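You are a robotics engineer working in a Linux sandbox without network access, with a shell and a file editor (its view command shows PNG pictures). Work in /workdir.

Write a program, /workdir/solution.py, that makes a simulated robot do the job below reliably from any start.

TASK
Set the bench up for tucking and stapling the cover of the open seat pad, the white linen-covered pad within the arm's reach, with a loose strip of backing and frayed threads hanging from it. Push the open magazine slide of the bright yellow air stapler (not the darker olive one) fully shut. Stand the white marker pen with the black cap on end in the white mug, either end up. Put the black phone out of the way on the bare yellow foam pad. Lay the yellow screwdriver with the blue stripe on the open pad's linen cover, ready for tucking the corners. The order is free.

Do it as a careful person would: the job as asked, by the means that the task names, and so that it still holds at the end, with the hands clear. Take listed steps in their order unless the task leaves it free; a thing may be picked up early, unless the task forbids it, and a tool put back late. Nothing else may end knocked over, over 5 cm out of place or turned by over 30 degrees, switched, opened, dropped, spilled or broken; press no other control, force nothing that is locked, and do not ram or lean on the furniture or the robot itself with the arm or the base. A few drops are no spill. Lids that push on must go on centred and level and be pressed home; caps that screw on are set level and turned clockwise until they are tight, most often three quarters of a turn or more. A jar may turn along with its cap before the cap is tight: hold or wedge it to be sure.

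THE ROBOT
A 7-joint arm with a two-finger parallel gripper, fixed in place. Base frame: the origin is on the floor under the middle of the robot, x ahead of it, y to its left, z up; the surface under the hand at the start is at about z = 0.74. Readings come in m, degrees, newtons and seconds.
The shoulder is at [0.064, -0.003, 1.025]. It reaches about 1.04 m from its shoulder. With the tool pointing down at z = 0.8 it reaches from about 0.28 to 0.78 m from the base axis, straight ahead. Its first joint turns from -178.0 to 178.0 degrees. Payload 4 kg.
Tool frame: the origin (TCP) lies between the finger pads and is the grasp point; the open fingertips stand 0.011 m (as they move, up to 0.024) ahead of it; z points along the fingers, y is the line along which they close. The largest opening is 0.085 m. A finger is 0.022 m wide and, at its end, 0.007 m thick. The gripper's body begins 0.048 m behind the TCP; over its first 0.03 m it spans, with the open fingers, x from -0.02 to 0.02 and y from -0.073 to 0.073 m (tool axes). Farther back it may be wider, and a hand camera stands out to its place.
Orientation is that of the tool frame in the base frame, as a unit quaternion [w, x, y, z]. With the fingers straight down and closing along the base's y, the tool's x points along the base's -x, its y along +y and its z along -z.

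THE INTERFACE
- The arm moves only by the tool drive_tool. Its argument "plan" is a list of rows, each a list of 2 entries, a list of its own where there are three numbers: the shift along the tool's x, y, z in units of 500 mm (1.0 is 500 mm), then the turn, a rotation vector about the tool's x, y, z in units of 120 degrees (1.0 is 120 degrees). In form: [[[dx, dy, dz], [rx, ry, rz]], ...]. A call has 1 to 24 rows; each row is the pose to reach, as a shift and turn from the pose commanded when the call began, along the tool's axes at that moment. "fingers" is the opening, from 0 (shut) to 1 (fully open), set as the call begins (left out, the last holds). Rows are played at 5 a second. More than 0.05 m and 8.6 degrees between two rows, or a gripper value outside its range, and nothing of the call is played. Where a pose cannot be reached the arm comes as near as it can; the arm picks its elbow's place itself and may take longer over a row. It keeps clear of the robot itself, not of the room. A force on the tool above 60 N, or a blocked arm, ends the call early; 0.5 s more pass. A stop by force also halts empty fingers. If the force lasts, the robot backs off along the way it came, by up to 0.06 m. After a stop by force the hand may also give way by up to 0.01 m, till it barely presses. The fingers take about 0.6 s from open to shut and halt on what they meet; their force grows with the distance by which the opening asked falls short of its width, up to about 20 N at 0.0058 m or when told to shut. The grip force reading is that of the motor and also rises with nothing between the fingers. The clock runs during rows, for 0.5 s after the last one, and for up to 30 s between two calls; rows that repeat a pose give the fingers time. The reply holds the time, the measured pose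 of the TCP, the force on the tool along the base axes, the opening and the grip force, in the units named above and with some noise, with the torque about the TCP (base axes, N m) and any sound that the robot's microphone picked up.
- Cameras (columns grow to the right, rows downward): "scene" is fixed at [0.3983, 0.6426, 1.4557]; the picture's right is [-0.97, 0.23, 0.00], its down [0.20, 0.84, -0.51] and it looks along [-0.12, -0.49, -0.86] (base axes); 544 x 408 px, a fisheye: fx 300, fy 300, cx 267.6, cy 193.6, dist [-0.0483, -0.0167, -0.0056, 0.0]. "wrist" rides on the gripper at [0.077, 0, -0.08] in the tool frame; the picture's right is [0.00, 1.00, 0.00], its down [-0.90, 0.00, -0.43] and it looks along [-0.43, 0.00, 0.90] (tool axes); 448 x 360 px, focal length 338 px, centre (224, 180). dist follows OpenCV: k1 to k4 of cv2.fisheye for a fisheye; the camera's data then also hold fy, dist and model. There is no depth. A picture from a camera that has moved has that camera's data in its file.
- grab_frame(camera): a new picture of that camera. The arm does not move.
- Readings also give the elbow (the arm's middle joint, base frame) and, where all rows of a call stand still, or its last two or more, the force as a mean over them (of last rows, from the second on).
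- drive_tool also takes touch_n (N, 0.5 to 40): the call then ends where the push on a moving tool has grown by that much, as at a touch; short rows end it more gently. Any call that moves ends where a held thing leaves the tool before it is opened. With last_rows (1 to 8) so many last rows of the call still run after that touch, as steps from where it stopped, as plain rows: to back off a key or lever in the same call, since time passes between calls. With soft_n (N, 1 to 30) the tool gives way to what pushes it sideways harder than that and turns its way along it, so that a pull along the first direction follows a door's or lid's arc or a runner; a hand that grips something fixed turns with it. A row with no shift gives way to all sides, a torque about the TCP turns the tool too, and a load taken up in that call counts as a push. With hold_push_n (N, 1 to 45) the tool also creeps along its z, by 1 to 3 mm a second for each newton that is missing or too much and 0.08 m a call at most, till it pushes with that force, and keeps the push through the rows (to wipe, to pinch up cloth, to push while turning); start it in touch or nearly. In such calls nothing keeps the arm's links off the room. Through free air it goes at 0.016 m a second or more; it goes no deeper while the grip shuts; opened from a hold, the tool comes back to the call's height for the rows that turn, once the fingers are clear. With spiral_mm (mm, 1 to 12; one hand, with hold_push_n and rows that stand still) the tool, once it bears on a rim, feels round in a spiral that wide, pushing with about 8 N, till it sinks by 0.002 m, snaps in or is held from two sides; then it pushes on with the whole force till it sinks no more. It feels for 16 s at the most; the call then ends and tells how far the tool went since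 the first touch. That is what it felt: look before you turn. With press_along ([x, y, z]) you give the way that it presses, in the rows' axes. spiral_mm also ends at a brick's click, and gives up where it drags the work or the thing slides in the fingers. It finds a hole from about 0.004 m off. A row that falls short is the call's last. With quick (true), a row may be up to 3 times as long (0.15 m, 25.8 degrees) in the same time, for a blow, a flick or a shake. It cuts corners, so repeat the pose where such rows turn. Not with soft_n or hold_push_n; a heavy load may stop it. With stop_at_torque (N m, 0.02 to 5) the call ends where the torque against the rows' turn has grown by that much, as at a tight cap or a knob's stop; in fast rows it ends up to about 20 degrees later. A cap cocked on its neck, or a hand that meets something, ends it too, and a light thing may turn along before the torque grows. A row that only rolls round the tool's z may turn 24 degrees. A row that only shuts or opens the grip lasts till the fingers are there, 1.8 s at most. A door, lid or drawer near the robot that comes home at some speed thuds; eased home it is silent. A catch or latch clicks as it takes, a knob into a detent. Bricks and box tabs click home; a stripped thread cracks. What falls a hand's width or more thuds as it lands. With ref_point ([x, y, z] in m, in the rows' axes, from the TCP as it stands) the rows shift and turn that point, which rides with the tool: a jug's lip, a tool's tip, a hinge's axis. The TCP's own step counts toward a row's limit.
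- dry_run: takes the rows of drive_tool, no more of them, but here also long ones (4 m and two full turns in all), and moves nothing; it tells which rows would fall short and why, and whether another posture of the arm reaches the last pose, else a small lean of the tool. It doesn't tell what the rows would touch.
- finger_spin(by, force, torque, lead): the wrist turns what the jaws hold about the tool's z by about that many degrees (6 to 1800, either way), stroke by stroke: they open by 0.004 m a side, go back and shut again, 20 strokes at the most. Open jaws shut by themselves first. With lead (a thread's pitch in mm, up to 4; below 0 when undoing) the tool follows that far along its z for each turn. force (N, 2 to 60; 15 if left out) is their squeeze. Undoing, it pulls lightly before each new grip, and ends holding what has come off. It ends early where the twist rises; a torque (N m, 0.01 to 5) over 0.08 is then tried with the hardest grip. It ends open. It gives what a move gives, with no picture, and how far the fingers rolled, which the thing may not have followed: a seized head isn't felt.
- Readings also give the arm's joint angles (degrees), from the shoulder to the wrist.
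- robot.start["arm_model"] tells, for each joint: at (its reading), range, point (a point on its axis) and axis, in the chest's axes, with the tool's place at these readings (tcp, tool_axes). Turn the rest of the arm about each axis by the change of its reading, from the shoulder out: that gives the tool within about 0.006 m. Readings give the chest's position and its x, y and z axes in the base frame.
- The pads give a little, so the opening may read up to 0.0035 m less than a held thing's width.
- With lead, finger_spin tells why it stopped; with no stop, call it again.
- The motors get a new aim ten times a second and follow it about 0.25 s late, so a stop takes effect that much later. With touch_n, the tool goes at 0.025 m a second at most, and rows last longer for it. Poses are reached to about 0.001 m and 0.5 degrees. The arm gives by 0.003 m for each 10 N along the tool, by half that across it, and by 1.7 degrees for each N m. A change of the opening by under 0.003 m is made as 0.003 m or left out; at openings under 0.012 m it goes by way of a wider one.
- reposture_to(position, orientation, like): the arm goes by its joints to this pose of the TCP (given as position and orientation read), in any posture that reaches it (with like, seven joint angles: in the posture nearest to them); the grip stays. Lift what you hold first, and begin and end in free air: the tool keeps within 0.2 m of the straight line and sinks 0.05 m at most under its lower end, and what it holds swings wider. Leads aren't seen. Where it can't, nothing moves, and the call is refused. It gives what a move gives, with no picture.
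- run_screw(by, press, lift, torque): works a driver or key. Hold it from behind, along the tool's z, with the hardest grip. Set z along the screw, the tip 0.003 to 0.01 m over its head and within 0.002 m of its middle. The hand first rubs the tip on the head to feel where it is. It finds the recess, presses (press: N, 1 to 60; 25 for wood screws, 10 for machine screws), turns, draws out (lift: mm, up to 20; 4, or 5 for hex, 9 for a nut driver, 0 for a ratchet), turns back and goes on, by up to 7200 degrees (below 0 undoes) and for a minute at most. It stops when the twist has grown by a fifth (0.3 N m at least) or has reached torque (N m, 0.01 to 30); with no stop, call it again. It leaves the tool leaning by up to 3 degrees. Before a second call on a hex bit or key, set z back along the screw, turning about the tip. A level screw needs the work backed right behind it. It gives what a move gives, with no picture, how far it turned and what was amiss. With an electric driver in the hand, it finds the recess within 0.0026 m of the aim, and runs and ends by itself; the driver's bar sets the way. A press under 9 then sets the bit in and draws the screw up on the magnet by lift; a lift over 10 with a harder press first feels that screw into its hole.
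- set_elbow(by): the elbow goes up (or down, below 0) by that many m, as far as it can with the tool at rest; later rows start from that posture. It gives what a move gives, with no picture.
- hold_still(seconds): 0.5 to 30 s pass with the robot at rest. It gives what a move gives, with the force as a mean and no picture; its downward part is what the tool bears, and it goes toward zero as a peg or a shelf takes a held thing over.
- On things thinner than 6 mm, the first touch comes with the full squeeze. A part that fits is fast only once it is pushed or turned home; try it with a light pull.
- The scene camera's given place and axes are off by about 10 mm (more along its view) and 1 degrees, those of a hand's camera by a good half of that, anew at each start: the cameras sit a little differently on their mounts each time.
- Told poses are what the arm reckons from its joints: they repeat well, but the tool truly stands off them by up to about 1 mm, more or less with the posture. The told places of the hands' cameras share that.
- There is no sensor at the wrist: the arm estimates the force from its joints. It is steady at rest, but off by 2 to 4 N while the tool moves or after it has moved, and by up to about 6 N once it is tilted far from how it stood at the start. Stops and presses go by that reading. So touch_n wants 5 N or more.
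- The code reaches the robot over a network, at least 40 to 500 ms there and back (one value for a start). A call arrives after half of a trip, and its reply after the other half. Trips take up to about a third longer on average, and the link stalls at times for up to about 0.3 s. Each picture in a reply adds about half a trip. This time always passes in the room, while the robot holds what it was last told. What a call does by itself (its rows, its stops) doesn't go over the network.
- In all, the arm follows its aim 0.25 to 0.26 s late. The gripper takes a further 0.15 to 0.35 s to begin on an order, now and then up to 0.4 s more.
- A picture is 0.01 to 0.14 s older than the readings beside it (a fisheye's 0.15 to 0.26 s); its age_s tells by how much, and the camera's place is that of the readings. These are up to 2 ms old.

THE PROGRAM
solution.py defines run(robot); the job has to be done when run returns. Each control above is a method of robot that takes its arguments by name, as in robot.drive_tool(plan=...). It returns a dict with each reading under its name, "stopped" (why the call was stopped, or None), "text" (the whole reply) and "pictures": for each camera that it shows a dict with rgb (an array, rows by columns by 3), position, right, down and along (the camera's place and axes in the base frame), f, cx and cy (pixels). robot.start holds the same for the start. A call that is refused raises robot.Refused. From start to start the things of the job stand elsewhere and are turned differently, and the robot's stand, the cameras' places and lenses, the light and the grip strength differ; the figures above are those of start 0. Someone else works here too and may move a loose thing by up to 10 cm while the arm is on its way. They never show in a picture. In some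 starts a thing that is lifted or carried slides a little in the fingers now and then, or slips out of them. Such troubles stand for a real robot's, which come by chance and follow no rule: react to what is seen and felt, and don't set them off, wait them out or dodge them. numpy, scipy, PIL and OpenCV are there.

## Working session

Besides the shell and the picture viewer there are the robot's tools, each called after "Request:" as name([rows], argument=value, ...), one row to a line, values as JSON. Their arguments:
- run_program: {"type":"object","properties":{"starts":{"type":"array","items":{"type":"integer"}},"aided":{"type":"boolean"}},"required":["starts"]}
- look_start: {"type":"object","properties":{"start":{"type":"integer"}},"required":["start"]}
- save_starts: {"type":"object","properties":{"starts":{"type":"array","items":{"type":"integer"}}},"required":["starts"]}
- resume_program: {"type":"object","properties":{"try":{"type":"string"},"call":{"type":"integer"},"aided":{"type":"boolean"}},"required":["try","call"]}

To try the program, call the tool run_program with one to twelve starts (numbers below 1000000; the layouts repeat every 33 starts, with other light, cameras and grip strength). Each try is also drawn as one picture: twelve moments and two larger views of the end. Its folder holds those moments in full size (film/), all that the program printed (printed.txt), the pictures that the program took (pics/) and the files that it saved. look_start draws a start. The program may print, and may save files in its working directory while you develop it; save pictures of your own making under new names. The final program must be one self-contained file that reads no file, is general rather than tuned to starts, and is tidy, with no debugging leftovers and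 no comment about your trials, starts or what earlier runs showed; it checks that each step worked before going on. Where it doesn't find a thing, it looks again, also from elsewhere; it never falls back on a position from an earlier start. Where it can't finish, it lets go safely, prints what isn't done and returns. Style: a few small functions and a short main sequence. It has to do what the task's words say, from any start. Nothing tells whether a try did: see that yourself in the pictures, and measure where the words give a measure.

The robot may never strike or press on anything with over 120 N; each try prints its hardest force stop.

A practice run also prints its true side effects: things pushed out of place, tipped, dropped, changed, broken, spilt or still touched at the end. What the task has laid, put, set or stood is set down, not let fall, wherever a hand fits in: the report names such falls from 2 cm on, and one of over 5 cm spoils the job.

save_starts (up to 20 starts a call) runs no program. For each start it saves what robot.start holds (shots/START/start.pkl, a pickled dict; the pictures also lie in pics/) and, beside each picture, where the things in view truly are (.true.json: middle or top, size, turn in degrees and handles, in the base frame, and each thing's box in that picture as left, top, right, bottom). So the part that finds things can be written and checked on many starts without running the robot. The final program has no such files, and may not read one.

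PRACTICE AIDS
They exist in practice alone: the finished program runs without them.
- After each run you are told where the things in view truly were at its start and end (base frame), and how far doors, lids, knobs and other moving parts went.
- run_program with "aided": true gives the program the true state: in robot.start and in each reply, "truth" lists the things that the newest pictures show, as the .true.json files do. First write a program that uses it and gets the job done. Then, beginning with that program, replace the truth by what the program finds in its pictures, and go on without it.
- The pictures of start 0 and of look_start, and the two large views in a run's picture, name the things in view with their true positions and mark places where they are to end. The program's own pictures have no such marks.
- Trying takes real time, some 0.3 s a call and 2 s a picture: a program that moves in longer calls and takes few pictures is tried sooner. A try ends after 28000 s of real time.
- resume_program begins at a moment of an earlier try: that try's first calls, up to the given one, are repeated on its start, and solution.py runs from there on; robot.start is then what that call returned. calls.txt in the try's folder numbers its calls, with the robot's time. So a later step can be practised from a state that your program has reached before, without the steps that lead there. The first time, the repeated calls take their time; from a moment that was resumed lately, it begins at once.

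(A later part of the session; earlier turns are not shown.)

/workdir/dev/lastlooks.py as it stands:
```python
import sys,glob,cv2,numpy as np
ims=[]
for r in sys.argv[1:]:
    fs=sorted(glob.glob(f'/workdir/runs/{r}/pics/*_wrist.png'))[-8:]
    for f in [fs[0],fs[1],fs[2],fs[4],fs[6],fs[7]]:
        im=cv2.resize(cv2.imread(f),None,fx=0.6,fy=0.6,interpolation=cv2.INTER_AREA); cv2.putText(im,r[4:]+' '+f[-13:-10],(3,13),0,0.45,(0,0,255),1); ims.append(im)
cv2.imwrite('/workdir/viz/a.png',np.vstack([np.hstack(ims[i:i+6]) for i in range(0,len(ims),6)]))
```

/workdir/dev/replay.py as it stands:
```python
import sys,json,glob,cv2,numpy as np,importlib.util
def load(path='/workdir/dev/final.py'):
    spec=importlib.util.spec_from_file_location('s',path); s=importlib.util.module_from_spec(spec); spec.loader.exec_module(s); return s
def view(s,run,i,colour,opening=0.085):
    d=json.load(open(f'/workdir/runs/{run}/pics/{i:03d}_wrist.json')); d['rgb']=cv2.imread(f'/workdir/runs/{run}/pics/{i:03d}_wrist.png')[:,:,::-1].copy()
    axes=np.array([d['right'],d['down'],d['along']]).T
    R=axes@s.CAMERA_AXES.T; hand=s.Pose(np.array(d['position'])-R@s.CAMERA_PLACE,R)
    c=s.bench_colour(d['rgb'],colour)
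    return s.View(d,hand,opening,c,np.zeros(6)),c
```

Request:
run_program(starts=[7017,7018,7019,7020,7021,7022,7023,7024,7025,7026,7027,7028])

```text
start 7017: the program ran to its end; ended at 500 s after 240 calls; force stops 0; side effects: none; picture: runs/052_start7017/film.png
truly, at the start (base frame, m): yellow air stapler magazine slide middle [0.438, -0.068, 0.762], slid to 0.08 (shut 0.0, open 0.11); mobile phone middle [0.552, -0.197, 0.745], turned -110.0 degrees; foam of the bare seat pad top [0.98, -0.15, 0.796], turned -94.0 degrees; marker pen middle [0.51, -0.446, 0.749], turned -154.0 degrees; mug middle [0.579, -0.336, 0.787], turned -169.0 degrees; blue-striped screwdriver middle [0.475, 0.129, 0.755], turned -175.0 degrees; linen cover middle [0.517, 0.499, 0.778], its own corners [[0.19, 0.614, 0.743], [0.378, 0.223, 0.751], [0.798, 0.367, 0.742], [0.667, 0.77, 0.742]], 83% lying open; yellow air stapler hose coupler middle [0.419, 0.01, 0.762], turned -90.0 degrees
truly, at the end (base frame, m): yellow air stapler magazine slide middle [0.518, -0.068, 0.762], slid to -0.0 (shut 0.0, open 0.11); mobile phone middle [0.911, -0.089, 0.801], turned -100.0 degrees; foam of the bare seat pad top [0.98, -0.15, 0.796], turned -94.0 degrees; marker pen middle [0.597, -0.333, 0.814], turned 42.0 degrees; mug middle [0.579, -0.336, 0.787], turned -169.0 degrees; blue-striped screwdriver middle [0.452, 0.472, 0.813], turned -90.0 degrees; linen cover middle [0.517, 0.499, 0.778], its own corners [[0.188, 0.615, 0.747], [0.378, 0.223, 0.751], [0.798, 0.367, 0.742], [0.667, 0.77, 0.742]], 83% lying open; loose thread middle [0.667, -0.126, 0.741]
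truly, parts that move: yellow air stapler magazine slide slides from 0 (shut) to 110 (open) mm: 80 at the start, -0 to 80 on the way, -0 at the end; yellow air stapler trigger turns from 0 (shut) to 14 (open) degrees: -0 at the start, -0 to -0 on the way, -0 at the end; olive air stapler magazine slide slides from 0 (shut) to 110 (open) mm: 0 at the start, 0 to 0 on the way, 0 at the end; olive air stapler trigger turns from 0 (shut) to 14 (open) degrees: -0 at the start, -0 to -0 on the way, -0 at the end
While trying to stand the marker in the mug: the marker has moved.
Done: shut the stapler's magazine.
Done: lay the screwdriver on the linen pad.
Done: put the phone on the foam pad.
Done: stand the marker in the mug.

start 7018: the program ran to its end; ended at 608 s after 267 calls; force stops 0; side effects: none; picture: runs/052_start7018/film.png
truly, at the start (base frame, m): yellow air stapler magazine slide middle [0.488, -0.018, 0.762], slid to 0.08 (shut 0.0, open 0.11); mobile phone middle [0.517, -0.147, 0.745], turned 104.0 degrees; foam of the bare seat pad top [1.03, -0.1, 0.796], turned -94.0 degrees; marker pen middle [0.602, -0.264, 0.749], turned 30.0 degrees; mug middle [0.619, -0.401, 0.787], turned -83.0 degrees; blue-striped screwdriver middle [0.828, 0.208, 0.755], turned 0.0 degrees; linen cover middle [0.567, 0.549, 0.778], its own corners [[0.24, 0.664, 0.743], [0.428, 0.273, 0.751], [0.848, 0.417, 0.742], [0.717, 0.819, 0.742]], 83% lying open; yellow air stapler hose coupler middle [0.469, 0.06, 0.762], turned -90.0 degrees
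truly, at the end (base frame, m): yellow air stapler magazine slide middle [0.568, -0.018, 0.762], slid to -0.0 (shut 0.0, open 0.11); mobile phone middle [0.971, -0.09, 0.802], turned -100.0 degrees; foam of the bare seat pad top [1.03, -0.1, 0.796], turned -94.0 degrees; marker pen middle [0.619, -0.38, 0.814], turned -98.0 degrees; mug middle [0.619, -0.401, 0.787], turned -83.0 degrees; linen cover middle [0.567, 0.549, 0.778], its own corners [[0.238, 0.665, 0.747], [0.428, 0.273, 0.751], [0.848, 0.417, 0.742], [0.717, 0.819, 0.742]], 83% lying open
truly, parts that move: yellow air stapler magazine slide slides from 0 (shut) to 110 (open) mm: 80 at the start, -0 to 80 on the way, -0 at the end; yellow air stapler trigger turns from 0 (shut) to 14 (open) degrees: -0 at the start, -0 to -0 on the way, -0 at the end; olive air stapler magazine slide slides from 0 (shut) to 110 (open) mm: 0 at the start, 0 to 0 on the way, 0 at the end
While trying to put the phone on the foam pad: the thing slipped out of the fingers.
Done: shut the stapler's magazine.
Done: lay the screwdriver on the linen pad.
Done: put the phone on the foam pad.
Done: stand the marker in the mug.

start 7019: the program ran to its end; ended at 456 s after 220 calls; force stops 0; side effects: none; picture: runs/052_start7019/film.png
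truly, at the start (base frame, m): yellow air stapler magazine slide middle [0.488, -0.068, 0.762], slid to 0.08 (shut 0.0, open 0.11); mobile phone middle [0.643, -0.224, 0.745], turned 95.0 degrees; foam of the bare seat pad top [1.03, -0.15, 0.796], turned -94.0 degrees; marker pen middle [0.519, -0.48, 0.749], turned -155.0 degrees; mug middle [0.674, -0.511, 0.787], turned -48.0 degrees; blue-striped screwdriver middle [0.536, 0.146, 0.755], turned 177.0 degrees; linen cover middle [0.567, 0.499, 0.778], its own corners [[0.24, 0.614, 0.743], [0.428, 0.223, 0.751], [0.848, 0.367, 0.742], [0.717, 0.769, 0.742]], 83% lying open; yellow air stapler hose coupler middle [0.469, 0.01, 0.762], turned -90.0 degrees
truly, at the end (base frame, m): yellow air stapler magazine slide middle [0.568, -0.068, 0.762], slid to -0.0 (shut 0.0, open 0.11); mobile phone middle [0.972, -0.089, 0.801], turned 80.0 degrees; foam of the bare seat pad top [1.03, -0.15, 0.796], turned -94.0 degrees; marker pen middle [0.663, -0.496, 0.814], turned -85.0 degrees; mug middle [0.674, -0.511, 0.787], turned -48.0 degrees; blue-striped screwdriver middle [0.477, 0.466, 0.812], turned -80.0 degrees; linen cover middle [0.567, 0.499, 0.778], its own corners [[0.238, 0.615, 0.747], [0.428, 0.223, 0.75], [0.848, 0.367, 0.742], [0.717, 0.769, 0.742]], 83% lying open
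truly, parts that move: yellow air stapler magazine slide slides from 0 (shut) to 110 (open) mm: 80 at the start, -0 to 80 on the way, -0 at the end; yellow air stapler trigger turns from 0 (shut) to 14 (open) degrees: -0 at the start, -0 to -0 on the way, -0 at the end; olive air stapler magazine slide slides from 0 (shut) to 110 (open) mm: 0 at the start, 0 to 0 on the way, 0 at the end
Done: shut the stapler's magazine.
Done: lay the screwdriver on the linen pad.
Done: put the phone on the foam pad.
Done: stand the marker in the mug.

start 7020: the program ran to its end; ended at 475 s after 234 calls; force stops 0; side effects: none; picture: runs/052_start7020/film.png
truly, at the start (base frame, m): yellow air stapler magazine slide middle [0.393, 0.297, 0.762], slid to 0.08 (shut 0.0, open 0.11); mobile phone middle [0.537, 0.241, 0.745], turned -45.0 degrees; foam of the bare seat pad top [0.834, 0.623, 0.796], turned -49.0 degrees; marker pen middle [0.662, 0.189, 0.749], turned -39.0 degrees; mug middle [0.603, 0.089, 0.787], turned -157.0 degrees; blue-striped screwdriver middle [0.499, 0.558, 0.755], turned -49.0 degrees; linen cover middle [0.048, 0.754, 0.778], its own corners [[-0.265, 0.604, 0.743], [0.145, 0.461, 0.751], [0.34, 0.859, 0.742], [-0.037, 1.051, 0.742]], 83% lying open; yellow air stapler hose coupler middle [0.325, 0.339, 0.762], turned -45.0 degrees; yellow air stapler trigger middle [0.461, 0.42, 0.762], turned to -0.0 degrees (shut 0.0, open 14.0)
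truly, at the end (base frame, m): mobile phone middle [0.742, 0.581, 0.801], turned -50.0 degrees; foam of the bare seat pad top [0.834, 0.623, 0.796], turned -49.0 degrees; marker pen middle [0.619, 0.097, 0.814], turned -64.0 degrees; mug middle [0.603, 0.089, 0.787], turned -157.0 degrees; blue-striped screwdriver middle [0.008, 0.666, 0.811], turned -20.0 degrees; linen cover middle [0.048, 0.754, 0.778], its own corners [[-0.267, 0.603, 0.747], [0.145, 0.461, 0.75], [0.34, 0.859, 0.742], [-0.037, 1.051, 0.742]], 83% lying open
truly, parts that move: yellow air stapler magazine slide slides from 0 (shut) to 110 (open) mm: 80 at the start, -0 to 80 on the way, -0 at the end; yellow air stapler trigger turns from 0 (shut) to 14 (open) degrees: -0 at the start, -0 to -0 on the way, -0 at the end; olive air stapler magazine slide slides from 0 (shut) to 110 (open) mm: 0 at the start, 0 to 0 on the way, 0 at the end
Done: shut the stapler's magazine.
Done: lay the screwdriver on the linen pad.
Done: put the phone on the foam pad.
Done: stand the marker in the mug.

start 7021: the program ran to its end; ended at 511 s after 251 calls; force stops 0; side effects: none; picture: runs/052_start7021/film.png
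truly, at the start (base frame, m): yellow air stapler magazine slide middle [0.393, 0.297, 0.762], slid to 0.08 (shut 0.0, open 0.11); mobile phone middle [0.556, 0.284, 0.745], turned 143.0 degrees; foam of the bare seat pad top [0.834, 0.622, 0.796], turned -49.0 degrees; marker pen middle [0.706, 0.188, 0.749], turned 4.0 degrees; mug middle [0.78, 0.035, 0.787], turned -84.0 degrees; blue-striped screwdriver middle [0.491, 0.528, 0.755], turned -45.0 degrees; linen cover middle [0.049, 0.754, 0.778], its own corners [[-0.265, 0.604, 0.743], [0.145, 0.461, 0.751], [0.34, 0.859, 0.742], [-0.037, 1.051, 0.742]], 83% lying open
truly, at the end (base frame, m): yellow air stapler magazine slide middle [0.45, 0.353, 0.762], slid to 0.0001 (shut 0.0, open 0.11); mobile phone middle [0.758, 0.599, 0.801], turned 130.0 degrees; foam of the bare seat pad top [0.834, 0.622, 0.796], turned -49.0 degrees; marker pen middle [0.777, 0.055, 0.814], turned -36.0 degrees; mug middle [0.78, 0.035, 0.787], turned -84.0 degrees; blue-striped screwdriver middle [0.017, 0.649, 0.811], turned -20.0 degrees; linen cover middle [0.048, 0.754, 0.778], its own corners [[-0.266, 0.603, 0.746], [0.145, 0.461, 0.75], [0.34, 0.859, 0.742], [-0.037, 1.051, 0.742]], 83% lying open
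truly, parts that move: yellow air stapler magazine slide slides from 0 (shut) to 110 (open) mm: 80 at the start, 0.1 to 80 on the way, 0.1 at the end; yellow air stapler trigger turns from 0 (shut) to 14 (open) degrees: -0 at the start, -0 to -0 on the way, -0 at the end
While trying to stand the marker in the mug: the marker has moved.
Done: shut the stapler's magazine.
Done: lay the screwdriver on the linen pad.
Done: put the phone on the foam pad.
Done: stand the marker in the mug.

start 7022: the program ran to its end; ended at 496 s after 219 calls; force stops 0; side effects: none; picture: runs/052_start7022/film.png
truly, at the start (base frame, m): yellow air stapler magazine slide middle [0.367, -0.322, 0.762], slid to 0.08 (shut 0.0, open 0.11); mobile phone middle [0.3, -0.491, 0.745], turned -152.0 degrees; foam of the bare seat pad top [0.693, -0.764, 0.796], turned -139.0 degrees; marker pen middle [0.272, -0.643, 0.749], turned 128.0 degrees; mug middle [0.105, -0.758, 0.787], turned -71.0 degrees; blue-striped screwdriver middle [0.614, -0.276, 0.755], turned 138.0 degrees; linen cover middle [0.824, 0.022, 0.778], its own corners [[0.675, 0.335, 0.743], [0.531, -0.074, 0.751], [0.93, -0.269, 0.742], [1.122, 0.108, 0.742]], 83% lying open
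truly, at the end (base frame, m): yellow air stapler magazine slide middle [0.424, -0.379, 0.762], slid to -0.0 (shut 0.0, open 0.11); mobile phone middle [0.646, -0.679, 0.801], turned -140.0 degrees; foam of the bare seat pad top [0.693, -0.764, 0.796], turned -139.0 degrees; marker pen middle [0.099, -0.741, 0.814], turned -126.0 degrees; mug middle [0.105, -0.758, 0.787], turned -71.0 degrees; blue-striped screwdriver middle [0.732, 0.07, 0.811], turned 70.0 degrees; linen cover middle [0.824, 0.022, 0.778], its own corners [[0.674, 0.337, 0.747], [0.531, -0.074, 0.751], [0.93, -0.269, 0.742], [1.122, 0.108, 0.742]], 83% lying open
truly, parts that move: yellow air stapler magazine slide slides from 0 (shut) to 110 (open) mm: 80 at the start, -0 to 80 on the way, -0 at the end; yellow air stapler trigger turns from 0 (shut) to 14 (open) degrees: -0 at the start, -0 to -0 on the way, -0 at the end; olive air stapler magazine slide slides from 0 (shut) to 110 (open) mm: 0 at the start, 0 to 0 on the way, 0 at the end
Done: shut the stapler's magazine.
Done: lay the screwdriver on the linen pad.
Done: put the phone on the foam pad.
Done: stand the marker in the mug.

start 7023: the program ran to its end; ended at 621 s after 272 calls; force stops 0; side effects: none; picture: runs/052_start7023/film.png
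truly, at the start (base frame, m): yellow air stapler magazine slide middle [0.464, 0.155, 0.762], slid to 0.08 (shut 0.0, open 0.11); mobile phone middle [0.653, 0.096, 0.745], turned 142.0 degrees; foam of the bare seat pad top [0.905, 0.481, 0.796], turned -49.0 degrees; marker pen middle [0.836, -0.13, 0.749], turned -165.0 degrees; mug middle [0.824, 0.072, 0.787], turned 80.0 degrees; blue-striped screwdriver middle [0.534, 0.547, 0.755], turned 57.0 degrees; linen cover middle [0.119, 0.612, 0.778], its own corners [[-0.194, 0.463, 0.743], [0.216, 0.319, 0.751], [0.41, 0.718, 0.742], [0.033, 0.91, 0.742]], 83% lying open; yellow air stapler hose coupler middle [0.395, 0.198, 0.762], turned -45.0 degrees; yellow air stapler middle [0.497, 0.273, 0.762], turned -45.0 degrees; yellow air stapler trigger middle [0.532, 0.278, 0.762], turned to -0.0 degrees (shut 0.0, open 14.0)
truly, at the end (base frame, m): yellow air stapler magazine slide middle [0.52, 0.212, 0.762], slid to 0.0001 (shut 0.0, open 0.11); mobile phone middle [0.825, 0.497, 0.801], turned 120.0 degrees; foam of the bare seat pad top [0.905, 0.481, 0.796], turned -49.0 degrees; marker pen middle [0.82, 0.055, 0.814], turned -36.0 degrees; mug middle [0.824, 0.072, 0.787], turned 80.0 degrees; blue-striped screwdriver middle [0.14, 0.608, 0.813], turned 90.0 degrees; linen cover middle [0.119, 0.612, 0.778], its own corners [[-0.196, 0.462, 0.747], [0.216, 0.319, 0.75], [0.41, 0.718, 0.742], [0.033, 0.91, 0.742]], 83% lying open
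truly, parts that move: yellow air stapler magazine slide slides from 0 (shut) to 110 (open) mm: 80 at the start, 0.1 to 80 on the way, 0.1 at the end; yellow air stapler trigger turns from 0 (shut) to 14 (open) degrees: -0 at the start, -0 to -0 on the way, -0 at the end; olive air stapler magazine slide slides from 0 (shut) to 110 (open) mm: 0 at the start, 0 to 0 on the way, 0 at the end; olive air stapler trigger turns from 0 (shut) to 14 (open) degrees: -0 at the start, -0 to -0 on the way, -0 at the end
While trying to put the phone on the foam pad: the thing slipped out of the fingers.
Done: shut the stapler's magazine.
Done: lay the screwdriver on the linen pad.
Done: put the phone on the foam pad.
Done: stand the marker in the mug.

start 7024: the program ran to its end; ended at 550 s after 221 calls; force stops 0; side effects: none; picture: runs/052_start7024/film.png
truly, at the start (base frame, m): yellow air stapler magazine slide middle [0.488, 0.132, 0.762], slid to 0.08 (shut 0.0, open 0.11); mobile phone middle [0.55, -0.01, 0.745], turned -90.0 degrees; foam of the bare seat pad top [1.03, 0.05, 0.796], turned -94.0 degrees; marker pen middle [0.487, -0.315, 0.749], turned 107.0 degrees; mug middle [0.536, -0.14, 0.787], turned -140.0 degrees; blue-striped screwdriver middle [0.642, 0.322, 0.755], turned -174.0 degrees; linen cover middle [0.567, 0.699, 0.778], its own corners [[0.24, 0.814, 0.743], [0.428, 0.423, 0.751], [0.848, 0.567, 0.742], [0.717, 0.969, 0.742]], 83% lying open; yellow air stapler hose coupler middle [0.469, 0.21, 0.762], turned -90.0 degrees; yellow air stapler middle [0.595, 0.191, 0.762], turned -90.0 degrees
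truly, at the end (base frame, m): yellow air stapler magazine slide middle [0.568, 0.132, 0.762], slid to -0.0 (shut 0.0, open 0.11); mobile phone middle [0.928, -0.047, 0.8], turned -90.0 degrees; foam of the bare seat pad top [1.03, 0.05, 0.796], turned -94.0 degrees; marker pen middle [0.551, -0.13, 0.814], turned 35.0 degrees; mug middle [0.536, -0.14, 0.787], turned -140.0 degrees; blue-striped screwdriver middle [0.466, 0.635, 0.811], turned -79.0 degrees; linen cover middle [0.567, 0.699, 0.778], its own corners [[0.238, 0.815, 0.747], [0.428, 0.423, 0.75], [0.848, 0.567, 0.742], [0.717, 0.969, 0.742]], 83% lying open
truly, parts that move: yellow air stapler magazine slide slides from 0 (shut) to 110 (open) mm: 80 at the start, -0 to 80 on the way, -0 at the end; yellow air stapler trigger turns from 0 (shut) to 14 (open) degrees: -0 at the start, -0 to -0 on the way, -0 at the end
Done: shut the stapler's magazine.
Done: lay the screwdriver on the linen pad.
Done: put the phone on the foam pad.
Done: stand the marker in the mug.

start 7025: the program ran to its end; ended at 523 s after 224 calls; force stops 0; side effects: none; picture: runs/052_start7025/film.png
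truly, at the start (base frame, m): yellow air stapler magazine slide middle [0.488, 0.032, 0.762], slid to 0.08 (shut 0.0, open 0.11); mobile phone middle [0.499, -0.14, 0.745], turned -93.0 degrees; foam of the bare seat pad top [1.03, -0.05, 0.796], turned -94.0 degrees; marker pen middle [0.662, -0.268, 0.749], turned 154.0 degrees; mug middle [0.648, -0.427, 0.787], turned 94.0 degrees; blue-striped screwdriver middle [0.736, 0.251, 0.755], turned 0.0 degrees; linen cover middle [0.567, 0.599, 0.778], its own corners [[0.24, 0.714, 0.743], [0.428, 0.323, 0.751], [0.848, 0.467, 0.742], [0.717, 0.87, 0.742]], 83% lying open; yellow air stapler hose coupler middle [0.469, 0.11, 0.762], turned -90.0 degrees; yellow air stapler trigger middle [0.623, 0.07, 0.762], turned to -0.0 degrees (shut 0.0, open 14.0); yellow air stapler middle [0.595, 0.092, 0.762], turned -90.0 degrees
truly, at the end (base frame, m): yellow air stapler magazine slide middle [0.568, 0.032, 0.762], slid to -0.0 (shut 0.0, open 0.11); mobile phone middle [0.944, -0.05, 0.801], turned 90.0 degrees; foam of the bare seat pad top [1.03, -0.05, 0.796], turned -94.0 degrees; marker pen middle [0.646, -0.442, 0.814], turned -65.0 degrees; mug middle [0.648, -0.427, 0.787], turned 94.0 degrees; blue-striped screwdriver middle [0.464, 0.563, 0.811], turned 110.0 degrees; linen cover middle [0.567, 0.599, 0.778], its own corners [[0.238, 0.715, 0.747], [0.428, 0.323, 0.751], [0.848, 0.467, 0.742], [0.717, 0.87, 0.742]], 83% lying open
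truly, parts that move: yellow air stapler magazine slide slides from 0 (shut) to 110 (open) mm: 80 at the start, -0 to 80 on the way, -0 at the end; yellow air stapler trigger turns from 0 (shut) to 14 (open) degrees: -0 at the start, -0 to -0 on the way, -0 at the end; olive air stapler magazine slide slides from 0 (shut) to 110 (open) mm: 0 at the start, 0 to 0 on the way, 0 at the end
Done: shut the stapler's magazine.
Done: lay the screwdriver on the linen pad.
Done: put the phone on the foam pad.
Done: stand the marker in the mug.

start 7026: the program ran to its end; ended at 485 s after 221 calls; force stops 0; side effects: none; picture: runs/052_start7026/film.png
truly, at the start (base frame, m): yellow air stapler magazine slide middle [0.488, 0.132, 0.762], slid to 0.08 (shut 0.0, open 0.11); mobile phone middle [0.58, -0.006, 0.745], turned 95.0 degrees; foam of the bare seat pad top [1.03, 0.05, 0.796], turned -94.0 degrees; marker pen middle [0.51, -0.244, 0.749], turned -100.0 degrees; mug middle [0.604, -0.326, 0.787], turned -77.0 degrees; blue-striped screwdriver middle [0.707, 0.336, 0.755], turned -173.0 degrees; linen cover middle [0.567, 0.699, 0.778], its own corners [[0.24, 0.814, 0.743], [0.428, 0.423, 0.751], [0.848, 0.567, 0.742], [0.717, 0.969, 0.742]], 83% lying open; yellow air stapler hose coupler middle [0.469, 0.21, 0.762], turned -90.0 degrees; yellow air stapler trigger middle [0.623, 0.17, 0.762], turned to -0.0 degrees (shut 0.0, open 14.0); yellow air stapler middle [0.595, 0.191, 0.762], turned -90.0 degrees
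truly, at the end (base frame, m): yellow air stapler magazine slide middle [0.568, 0.132, 0.762], slid to -0.0 (shut 0.0, open 0.11); mobile phone middle [0.94, -0.037, 0.801], turned 90.0 degrees; foam of the bare seat pad top [1.03, 0.05, 0.796], turned -94.0 degrees; marker pen middle [0.599, -0.307, 0.814], turned -95.0 degrees; mug middle [0.604, -0.326, 0.787], turned -77.0 degrees; blue-striped screwdriver middle [0.592, 0.58, 0.811], turned -149.0 degrees; linen cover middle [0.567, 0.699, 0.778], its own corners [[0.238, 0.815, 0.747], [0.428, 0.423, 0.751], [0.848, 0.567, 0.742], [0.717, 0.969, 0.742]], 83% lying open
truly, parts that move: yellow air stapler magazine slide slides from 0 (shut) to 110 (open) mm: 80 at the start, -0 to 80 on the way, -0 at the end; yellow air stapler trigger turns from 0 (shut) to 14 (open) degrees: -0 at the start, -0 to -0 on the way, -0 at the end
Done: shut the stapler's magazine.
Done: lay the screwdriver on the linen pad.
Done: put the phone on the foam pad.
Done: stand the marker in the mug.

start 7027: the program ran to its end; ended at 551 s after 249 calls; force stops 0; side effects: none; picture: runs/052_start7027/film.png
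truly, at the start (base frame, m): yellow air stapler magazine slide middle [0.322, 0.297, 0.762], slid to 0.08 (shut 0.0, open 0.11); mobile phone middle [0.43, 0.214, 0.745], turned 147.0 degrees; foam of the bare seat pad top [0.763, 0.623, 0.796], turned -49.0 degrees; marker pen middle [0.596, 0.001, 0.749], turned -135.0 degrees; mug middle [0.654, 0.211, 0.787], turned 126.0 degrees; blue-striped screwdriver middle [0.341, 0.625, 0.755], turned 48.0 degrees; linen cover middle [-0.023, 0.754, 0.778], its own corners [[-0.336, 0.604, 0.743], [0.074, 0.461, 0.751], [0.269, 0.859, 0.742], [-0.108, 1.051, 0.742]], 83% lying open
truly, at the end (base frame, m): yellow air stapler magazine slide middle [0.379, 0.353, 0.762], slid to -0.0 (shut 0.0, open 0.11); mobile phone middle [0.721, 0.578, 0.802], turned -50.0 degrees; foam of the bare seat pad top [0.763, 0.623, 0.796], turned -49.0 degrees; marker pen middle [0.664, 0.194, 0.814], turned 12.0 degrees; mug middle [0.654, 0.211, 0.787], turned 126.0 degrees; linen cover middle [-0.023, 0.754, 0.778], its own corners [[-0.337, 0.603, 0.747], [0.074, 0.461, 0.751], [0.269, 0.859, 0.742], [-0.108, 1.051, 0.742]], 83% lying open
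truly, parts that move: yellow air stapler magazine slide slides from 0 (shut) to 110 (open) mm: 80 at the start, -0 to 80 on the way, -0 at the end; yellow air stapler trigger turns from 0 (shut) to 14 (open) degrees: -0 at the start, -0 to -0 on the way, -0 at the end
While trying to stand the marker in the mug: the marker has moved.
Done: shut the stapler's magazine.
Done: lay the screwdriver on the linen pad.
Done: put the phone on the foam pad.
Done: stand the marker in the mug.

start 7028: the program ran to its end; ended at 704 s after 298 calls; force stops 0; side effects: none; picture: runs/052_start7028/film.png
truly, at the start (base frame, m): yellow air stapler magazine slide middle [0.464, 0.155, 0.762], slid to 0.08 (shut 0.0, open 0.11); mobile phone middle [0.569, 0.05, 0.745], turned 45.0 degrees; foam of the bare seat pad top [0.905, 0.481, 0.796], turned -49.0 degrees; marker pen middle [0.733, -0.07, 0.749], turned -54.0 degrees; mug middle [0.737, 0.072, 0.787], turned -132.0 degrees; blue-striped screwdriver middle [0.55, 0.524, 0.755], turned 48.0 degrees; linen cover middle [0.119, 0.612, 0.778], its own corners [[-0.194, 0.463, 0.743], [0.216, 0.319, 0.751], [0.41, 0.718, 0.742], [0.033, 0.91, 0.742]], 83% lying open; backing strip middle [0.01, 0.398, 0.718], its own corners [[-0.165, 0.457, 0.681], [0.161, 0.292, 0.681], [0.184, 0.336, 0.753], [-0.142, 0.502, 0.753]], 60% lying open; yellow air stapler hose coupler middle [0.395, 0.198, 0.762], turned -45.0 degrees; yellow air stapler middle [0.497, 0.273, 0.762], turned -45.0 degrees
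truly, at the end (base frame, m): yellow air stapler magazine slide middle [0.52, 0.212, 0.762], slid to -0.0 (shut 0.0, open 0.11); mobile phone middle [0.783, 0.515, 0.801], turned 130.0 degrees; foam of the bare seat pad top [0.905, 0.481, 0.796], turned -49.0 degrees; marker pen middle [0.81, 0.057, 0.814], turned 44.0 degrees; mug middle [0.801, 0.042, 0.787], turned -125.0 degrees; blue-striped screwdriver middle [0.139, 0.597, 0.813], turned 90.0 degrees; linen cover middle [0.119, 0.612, 0.778], its own corners [[-0.196, 0.462, 0.746], [0.216, 0.319, 0.75], [0.41, 0.718, 0.742], [0.033, 0.91, 0.742]], 83% lying open
truly, parts that move: yellow air stapler magazine slide slides from 0 (shut) to 110 (open) mm: 80 at the start, -0 to 80 on the way, -0 at the end; yellow air stapler trigger turns from 0 (shut) to 14 (open) degrees: -0 at the start, -0 to -0 on the way, -0 at the end; olive air stapler magazine slide slides from 0 (shut) to 110 (open) mm: 0 at the start, 0 to 0 on the way, 0 at the end; olive air stapler trigger turns from 0 (shut) to 14 (open) degrees: -0 at the start, -0 to -0 on the way, -0 at the end
While trying to stand the marker in the mug: the mug has moved.
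Done: shut the stapler's magazine.
Done: lay the screwdriver on the linen pad.
Done: put the phone on the foam pad.
Done: stand the marker in the mug.
```

```bash
cd /workdir; md5sum solution.py dev/final_v5.py; python3 dev/audit.py 052
```

```text
4833d950adddcfd07350797497296ae9  solution.py
4833d950adddcfd07350797497296ae9  dev/final_v5.py
12 runs; stripe farthest from the true pad middle: [('052_start7027', 0.125), ('052_start7021', 0.117), ('052_start7024', 0.109), ('052_start7025', 0.108), ('052_start7020', 0.104), ('052_start7026', 0.102), ('052_start7022', 0.092), ('052_start7019', 0.089)]
```

```bash
cd /workdir; wc -l solution.py; grep -nE "open\(|pickle|truth|\.json|imwrite|np\.save|np\.load|start ?[0-9]{2,}|trial|debug" solution.py | head -20; python3 -m py_compile solution.py && echo compiled; sed -n 1,40p solution.py; tail -60 solution.py
```

```text
1450 solution.py
compiled
"""Sets the upholstery bench up: shuts the stapler's magazine, lays the screwdriver on the
linen pad, puts the phone on the foam pad and stands the marker in the mug.

Lengths are in metres and angles in radians, in the robot's base frame.
"""
import itertools
from collections import namedtuple
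from contextlib import suppress
from functools import lru_cache, partial

import cv2
import numpy as np
from scipy import ndimage
from scipy.optimize import least_squares, minimize
from scipy.spatial.transform import Rotation

BENCH_Z = 0.74
PAD_Z = 0.796
TRAVEL_Z = 0.96
FULL_OPENING = 0.085
STAND_OFF = 0.11
UP = np.array([0.0, 0.0, 1.0])
rad = np.radians

GOALS = {"screwdriver": "linen", "phone": "foam", "marker": "mug"}
PADS = ("foam", "linen")

# Outlines in each thing's own frame (u along it, v to its left), as rounded blocks:
# (u, v, half length, half width, corner radius, height).
SHAPES = {
    "stapler": [(0.076, 0.030, 0.033, 0.051, 0.008, 0.044), (-0.014, 0.020, 0.070, 0.020, 0.010, 0.042),
                (0.003, -0.053, 0.098, 0.013, 0.002, 0.034), (0.087, -0.050, 0.014, 0.033, 0.002, 0.036),
                (-0.067, -0.020, 0.013, 0.025, 0.002, 0.034), (-0.160, 0.018, 0.080, 0.013, 0.010, 0.036)],
    "slide": [(0.045, -0.008, 0.045, 0.004, 0.001, 0.032), (0.002, 0.004, 0.008, 0.016, 0.001, 0.032)],
    "screwdriver": [(-0.070, 0.0, 0.062, 0.015, 0.008, 0.030), (0.062, 0.0, 0.070, 0.004, 0.002, 0.019)],
    "phone": [(0.0, 0.0, 0.076, 0.040, 0.012, 0.010)],
    "marker": [(0.0, 0.0, 0.0675, 0.009, 0.003, 0.018)],
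    "mug": [(0.0, 0.0, 0.039, 0.039, 0.039, 0.095), (0.055, 0.0, 0.022, 0.008, 0.006, 0.088)],
    "standing marker": [(0.0, 0.0, 0.05, 0.05, 0.05, 0.142)],
    "foam": [(0.0, 0.0, 0.226, 0.226, 0.050, 0.056)],
    if "marker" in bench.things and "marker" not in bench.dropped:
        return False
    bench.locate("mug")
    mug = bench.things["mug"]
    if not marker_stands(bench.look_round(mug.at(height=MUG_HEIGHT), 0.28, ((-45, 50), (45, 50))), mug):
        return False
    bench.things.pop("marker", None)
    bench.things["standing marker"] = mug
    return True


def is_done(bench, name):
    """Checks one job by a fresh look."""
    if name == "marker":
        return marker_is_in_mug(bench)
    if name not in bench.finished:
        return False
    if name == "stapler":
        return measure_slide(bench) < (0.01 if bench.latched else 0.0)
    bench.locate(GOALS[name])
    pad = bench.things[GOALS[name]]
    bench.locate(name)
    return block_distance(*pad.own(thing_points(name, bench.things[name])), SHAPES[GOALS[name]][0]).max() < 0


Job = namedtuple("Job", "words do")
JOBS = {"stapler": Job("shut the stapler's magazine", shut_slide),
        "screwdriver": Job("lay the screwdriver on the linen pad", partial(move, name="screwdriver")),
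        "phone": Job("put the phone on the foam pad", partial(move, name="phone")),
        "marker": Job("stand the marker in the mug", partial(move, name="marker"))}


def work_on(bench, name, tries=4):
    """Does one job and checks it, trying again after trouble; returns what went wrong, or None."""
    problem = "the check failed"
    for attempt in range(tries + 1):
        try:
            if is_done(bench, name):
                return None
            if attempt < tries:
                JOBS[name].do(bench)
        except Trouble as trouble:
            problem = str(trouble)
            print(f"While trying to {JOBS[name].words}: {problem}.")
    return problem


def run(robot):
    """Finds the things, does the jobs, and goes over them again to see that they still hold."""
    bench = Bench(robot)
    with suppress(Trouble):
        bench.take_stock()
    for repeat in range(3):
        problems = {name: work_on(bench, name) for name in JOBS}
        if repeat and not any(problems.values()):
            break
    with suppress(Trouble):
        bench.arm.rise()
    for name, problem in problems.items():
        print(f"Not done: {JOBS[name].words} ({problem})." if problem else f"Done: {JOBS[name].words}.")
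```

```bash
cd /workdir; python3 dev/lastlooks.py 052_start7018 052_start7027; ls -la viz/a.png; ls -d */052_start70* 2>/dev/null | head -20; cat dev/audit.py | head -50
```

```text
-rw-r--r-- 1 agent agent 967737 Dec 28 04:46 viz/a.png
runs/052_start7017
runs/052_start7018
runs/052_start7019
runs/052_start7020
runs/052_start7021
runs/052_start7022
runs/052_start7023
runs/052_start7024
runs/052_start7025
runs/052_start7026
runs/052_start7027
runs/052_start7028
import sys,pickle,glob; sys.path.insert(0,'/workdir/dev')
from replay import *
s=load(); sets,T=pickle.load(open('/workdir/dev/surveys.pkl','rb'))
def last_screwdriver(run):
    fs=sorted(glob.glob(f'runs/{run}/pics/*_wrist.png'),key=lambda f:int(f.split('/')[-1].split('_')[0]))
    col=s.bluest_colour(np.vstack([cv2.imread(f)[:,:,::-1] for f in fs[:7]]))
    for f in fs[::-1][:14]:
        v,_=view(s,run,int(f.split('/')[-1].split('_')[0]),col)
        blue=cv2.erode(np.uint8(v.maps['blue']>0.7),np.ones((3,3)))>0
        ring=cv2.dilate(np.uint8(blue),np.ones((61,61)))>0
        if blue.sum()>150 and (v.maps['white'][ring]>0.3).mean()>0.3 and v.camera.R[2,2]<-0.7:
            return v.on_plane(np.median(np.argwhere(blue)[:,::-1],axis=0)[None],0.825)[0]
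if __name__=='__main__':
    if len(sys.argv)<2:
        for k in sorted(T):
            L,F=s.Spot(*T[k]['linen']),s.Spot(*T[k]['foam']); a=np.arctan2(F.y-L.y,F.x-L.x)-np.arctan2(-0.649,0.463)
            far=np.array([L.x,L.y])+np.array([[np.cos(a),-np.sin(a)],[np.sin(a),np.cos(a)]])@(0.04,0.851)
            print(k,'%.2f/%.2f/%.2f'%(np.hypot(L.x-0.064,L.y),np.hypot(far[0]-0.064,far[1]),np.hypot(F.x-0.064,F.y)),end='  ')
        print()
    out=[]
    for r in sorted(sum((glob.glob(f'runs/{p}*_start*') for p in sys.argv[1:] or ['03','04']),[])):
        run=r[5:]; n=int(run.split('start')[1]); p=last_screwdriver(run); L=s.Spot(*T[n%33]['linen'])
        out.append((run,None if p is None else round(float(np.abs(L.own(p)).max()),3)))
    print(len(out),'runs; stripe farthest from the true pad middle:',sorted(out,key=lambda o:-(o[1] if o[1] is not None else 9))[:8])
```

View /workdir/viz/a.png

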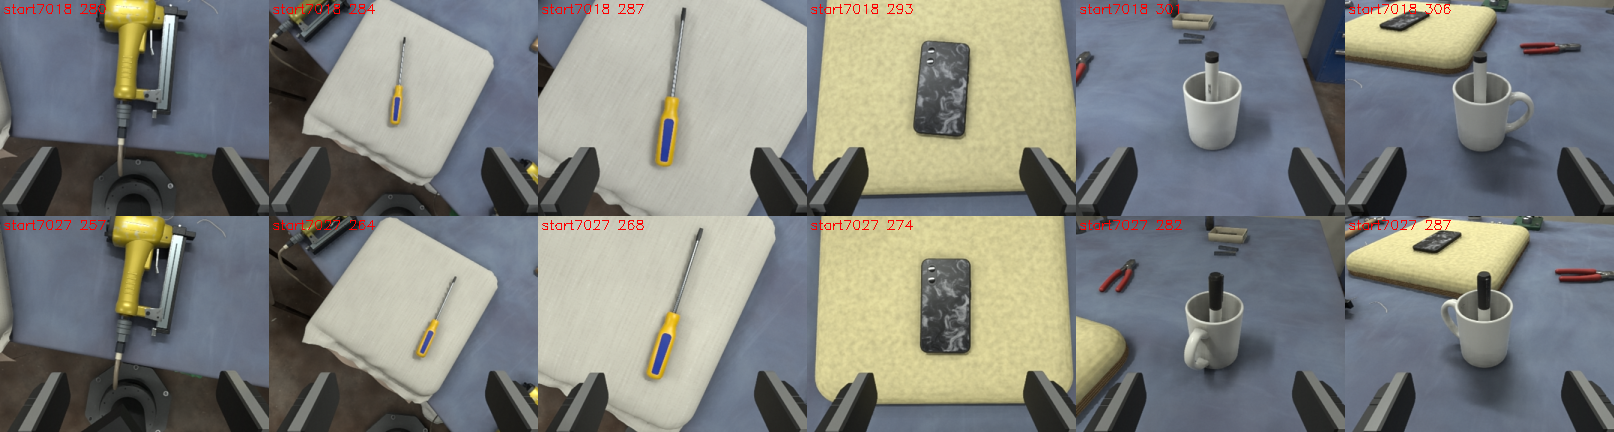

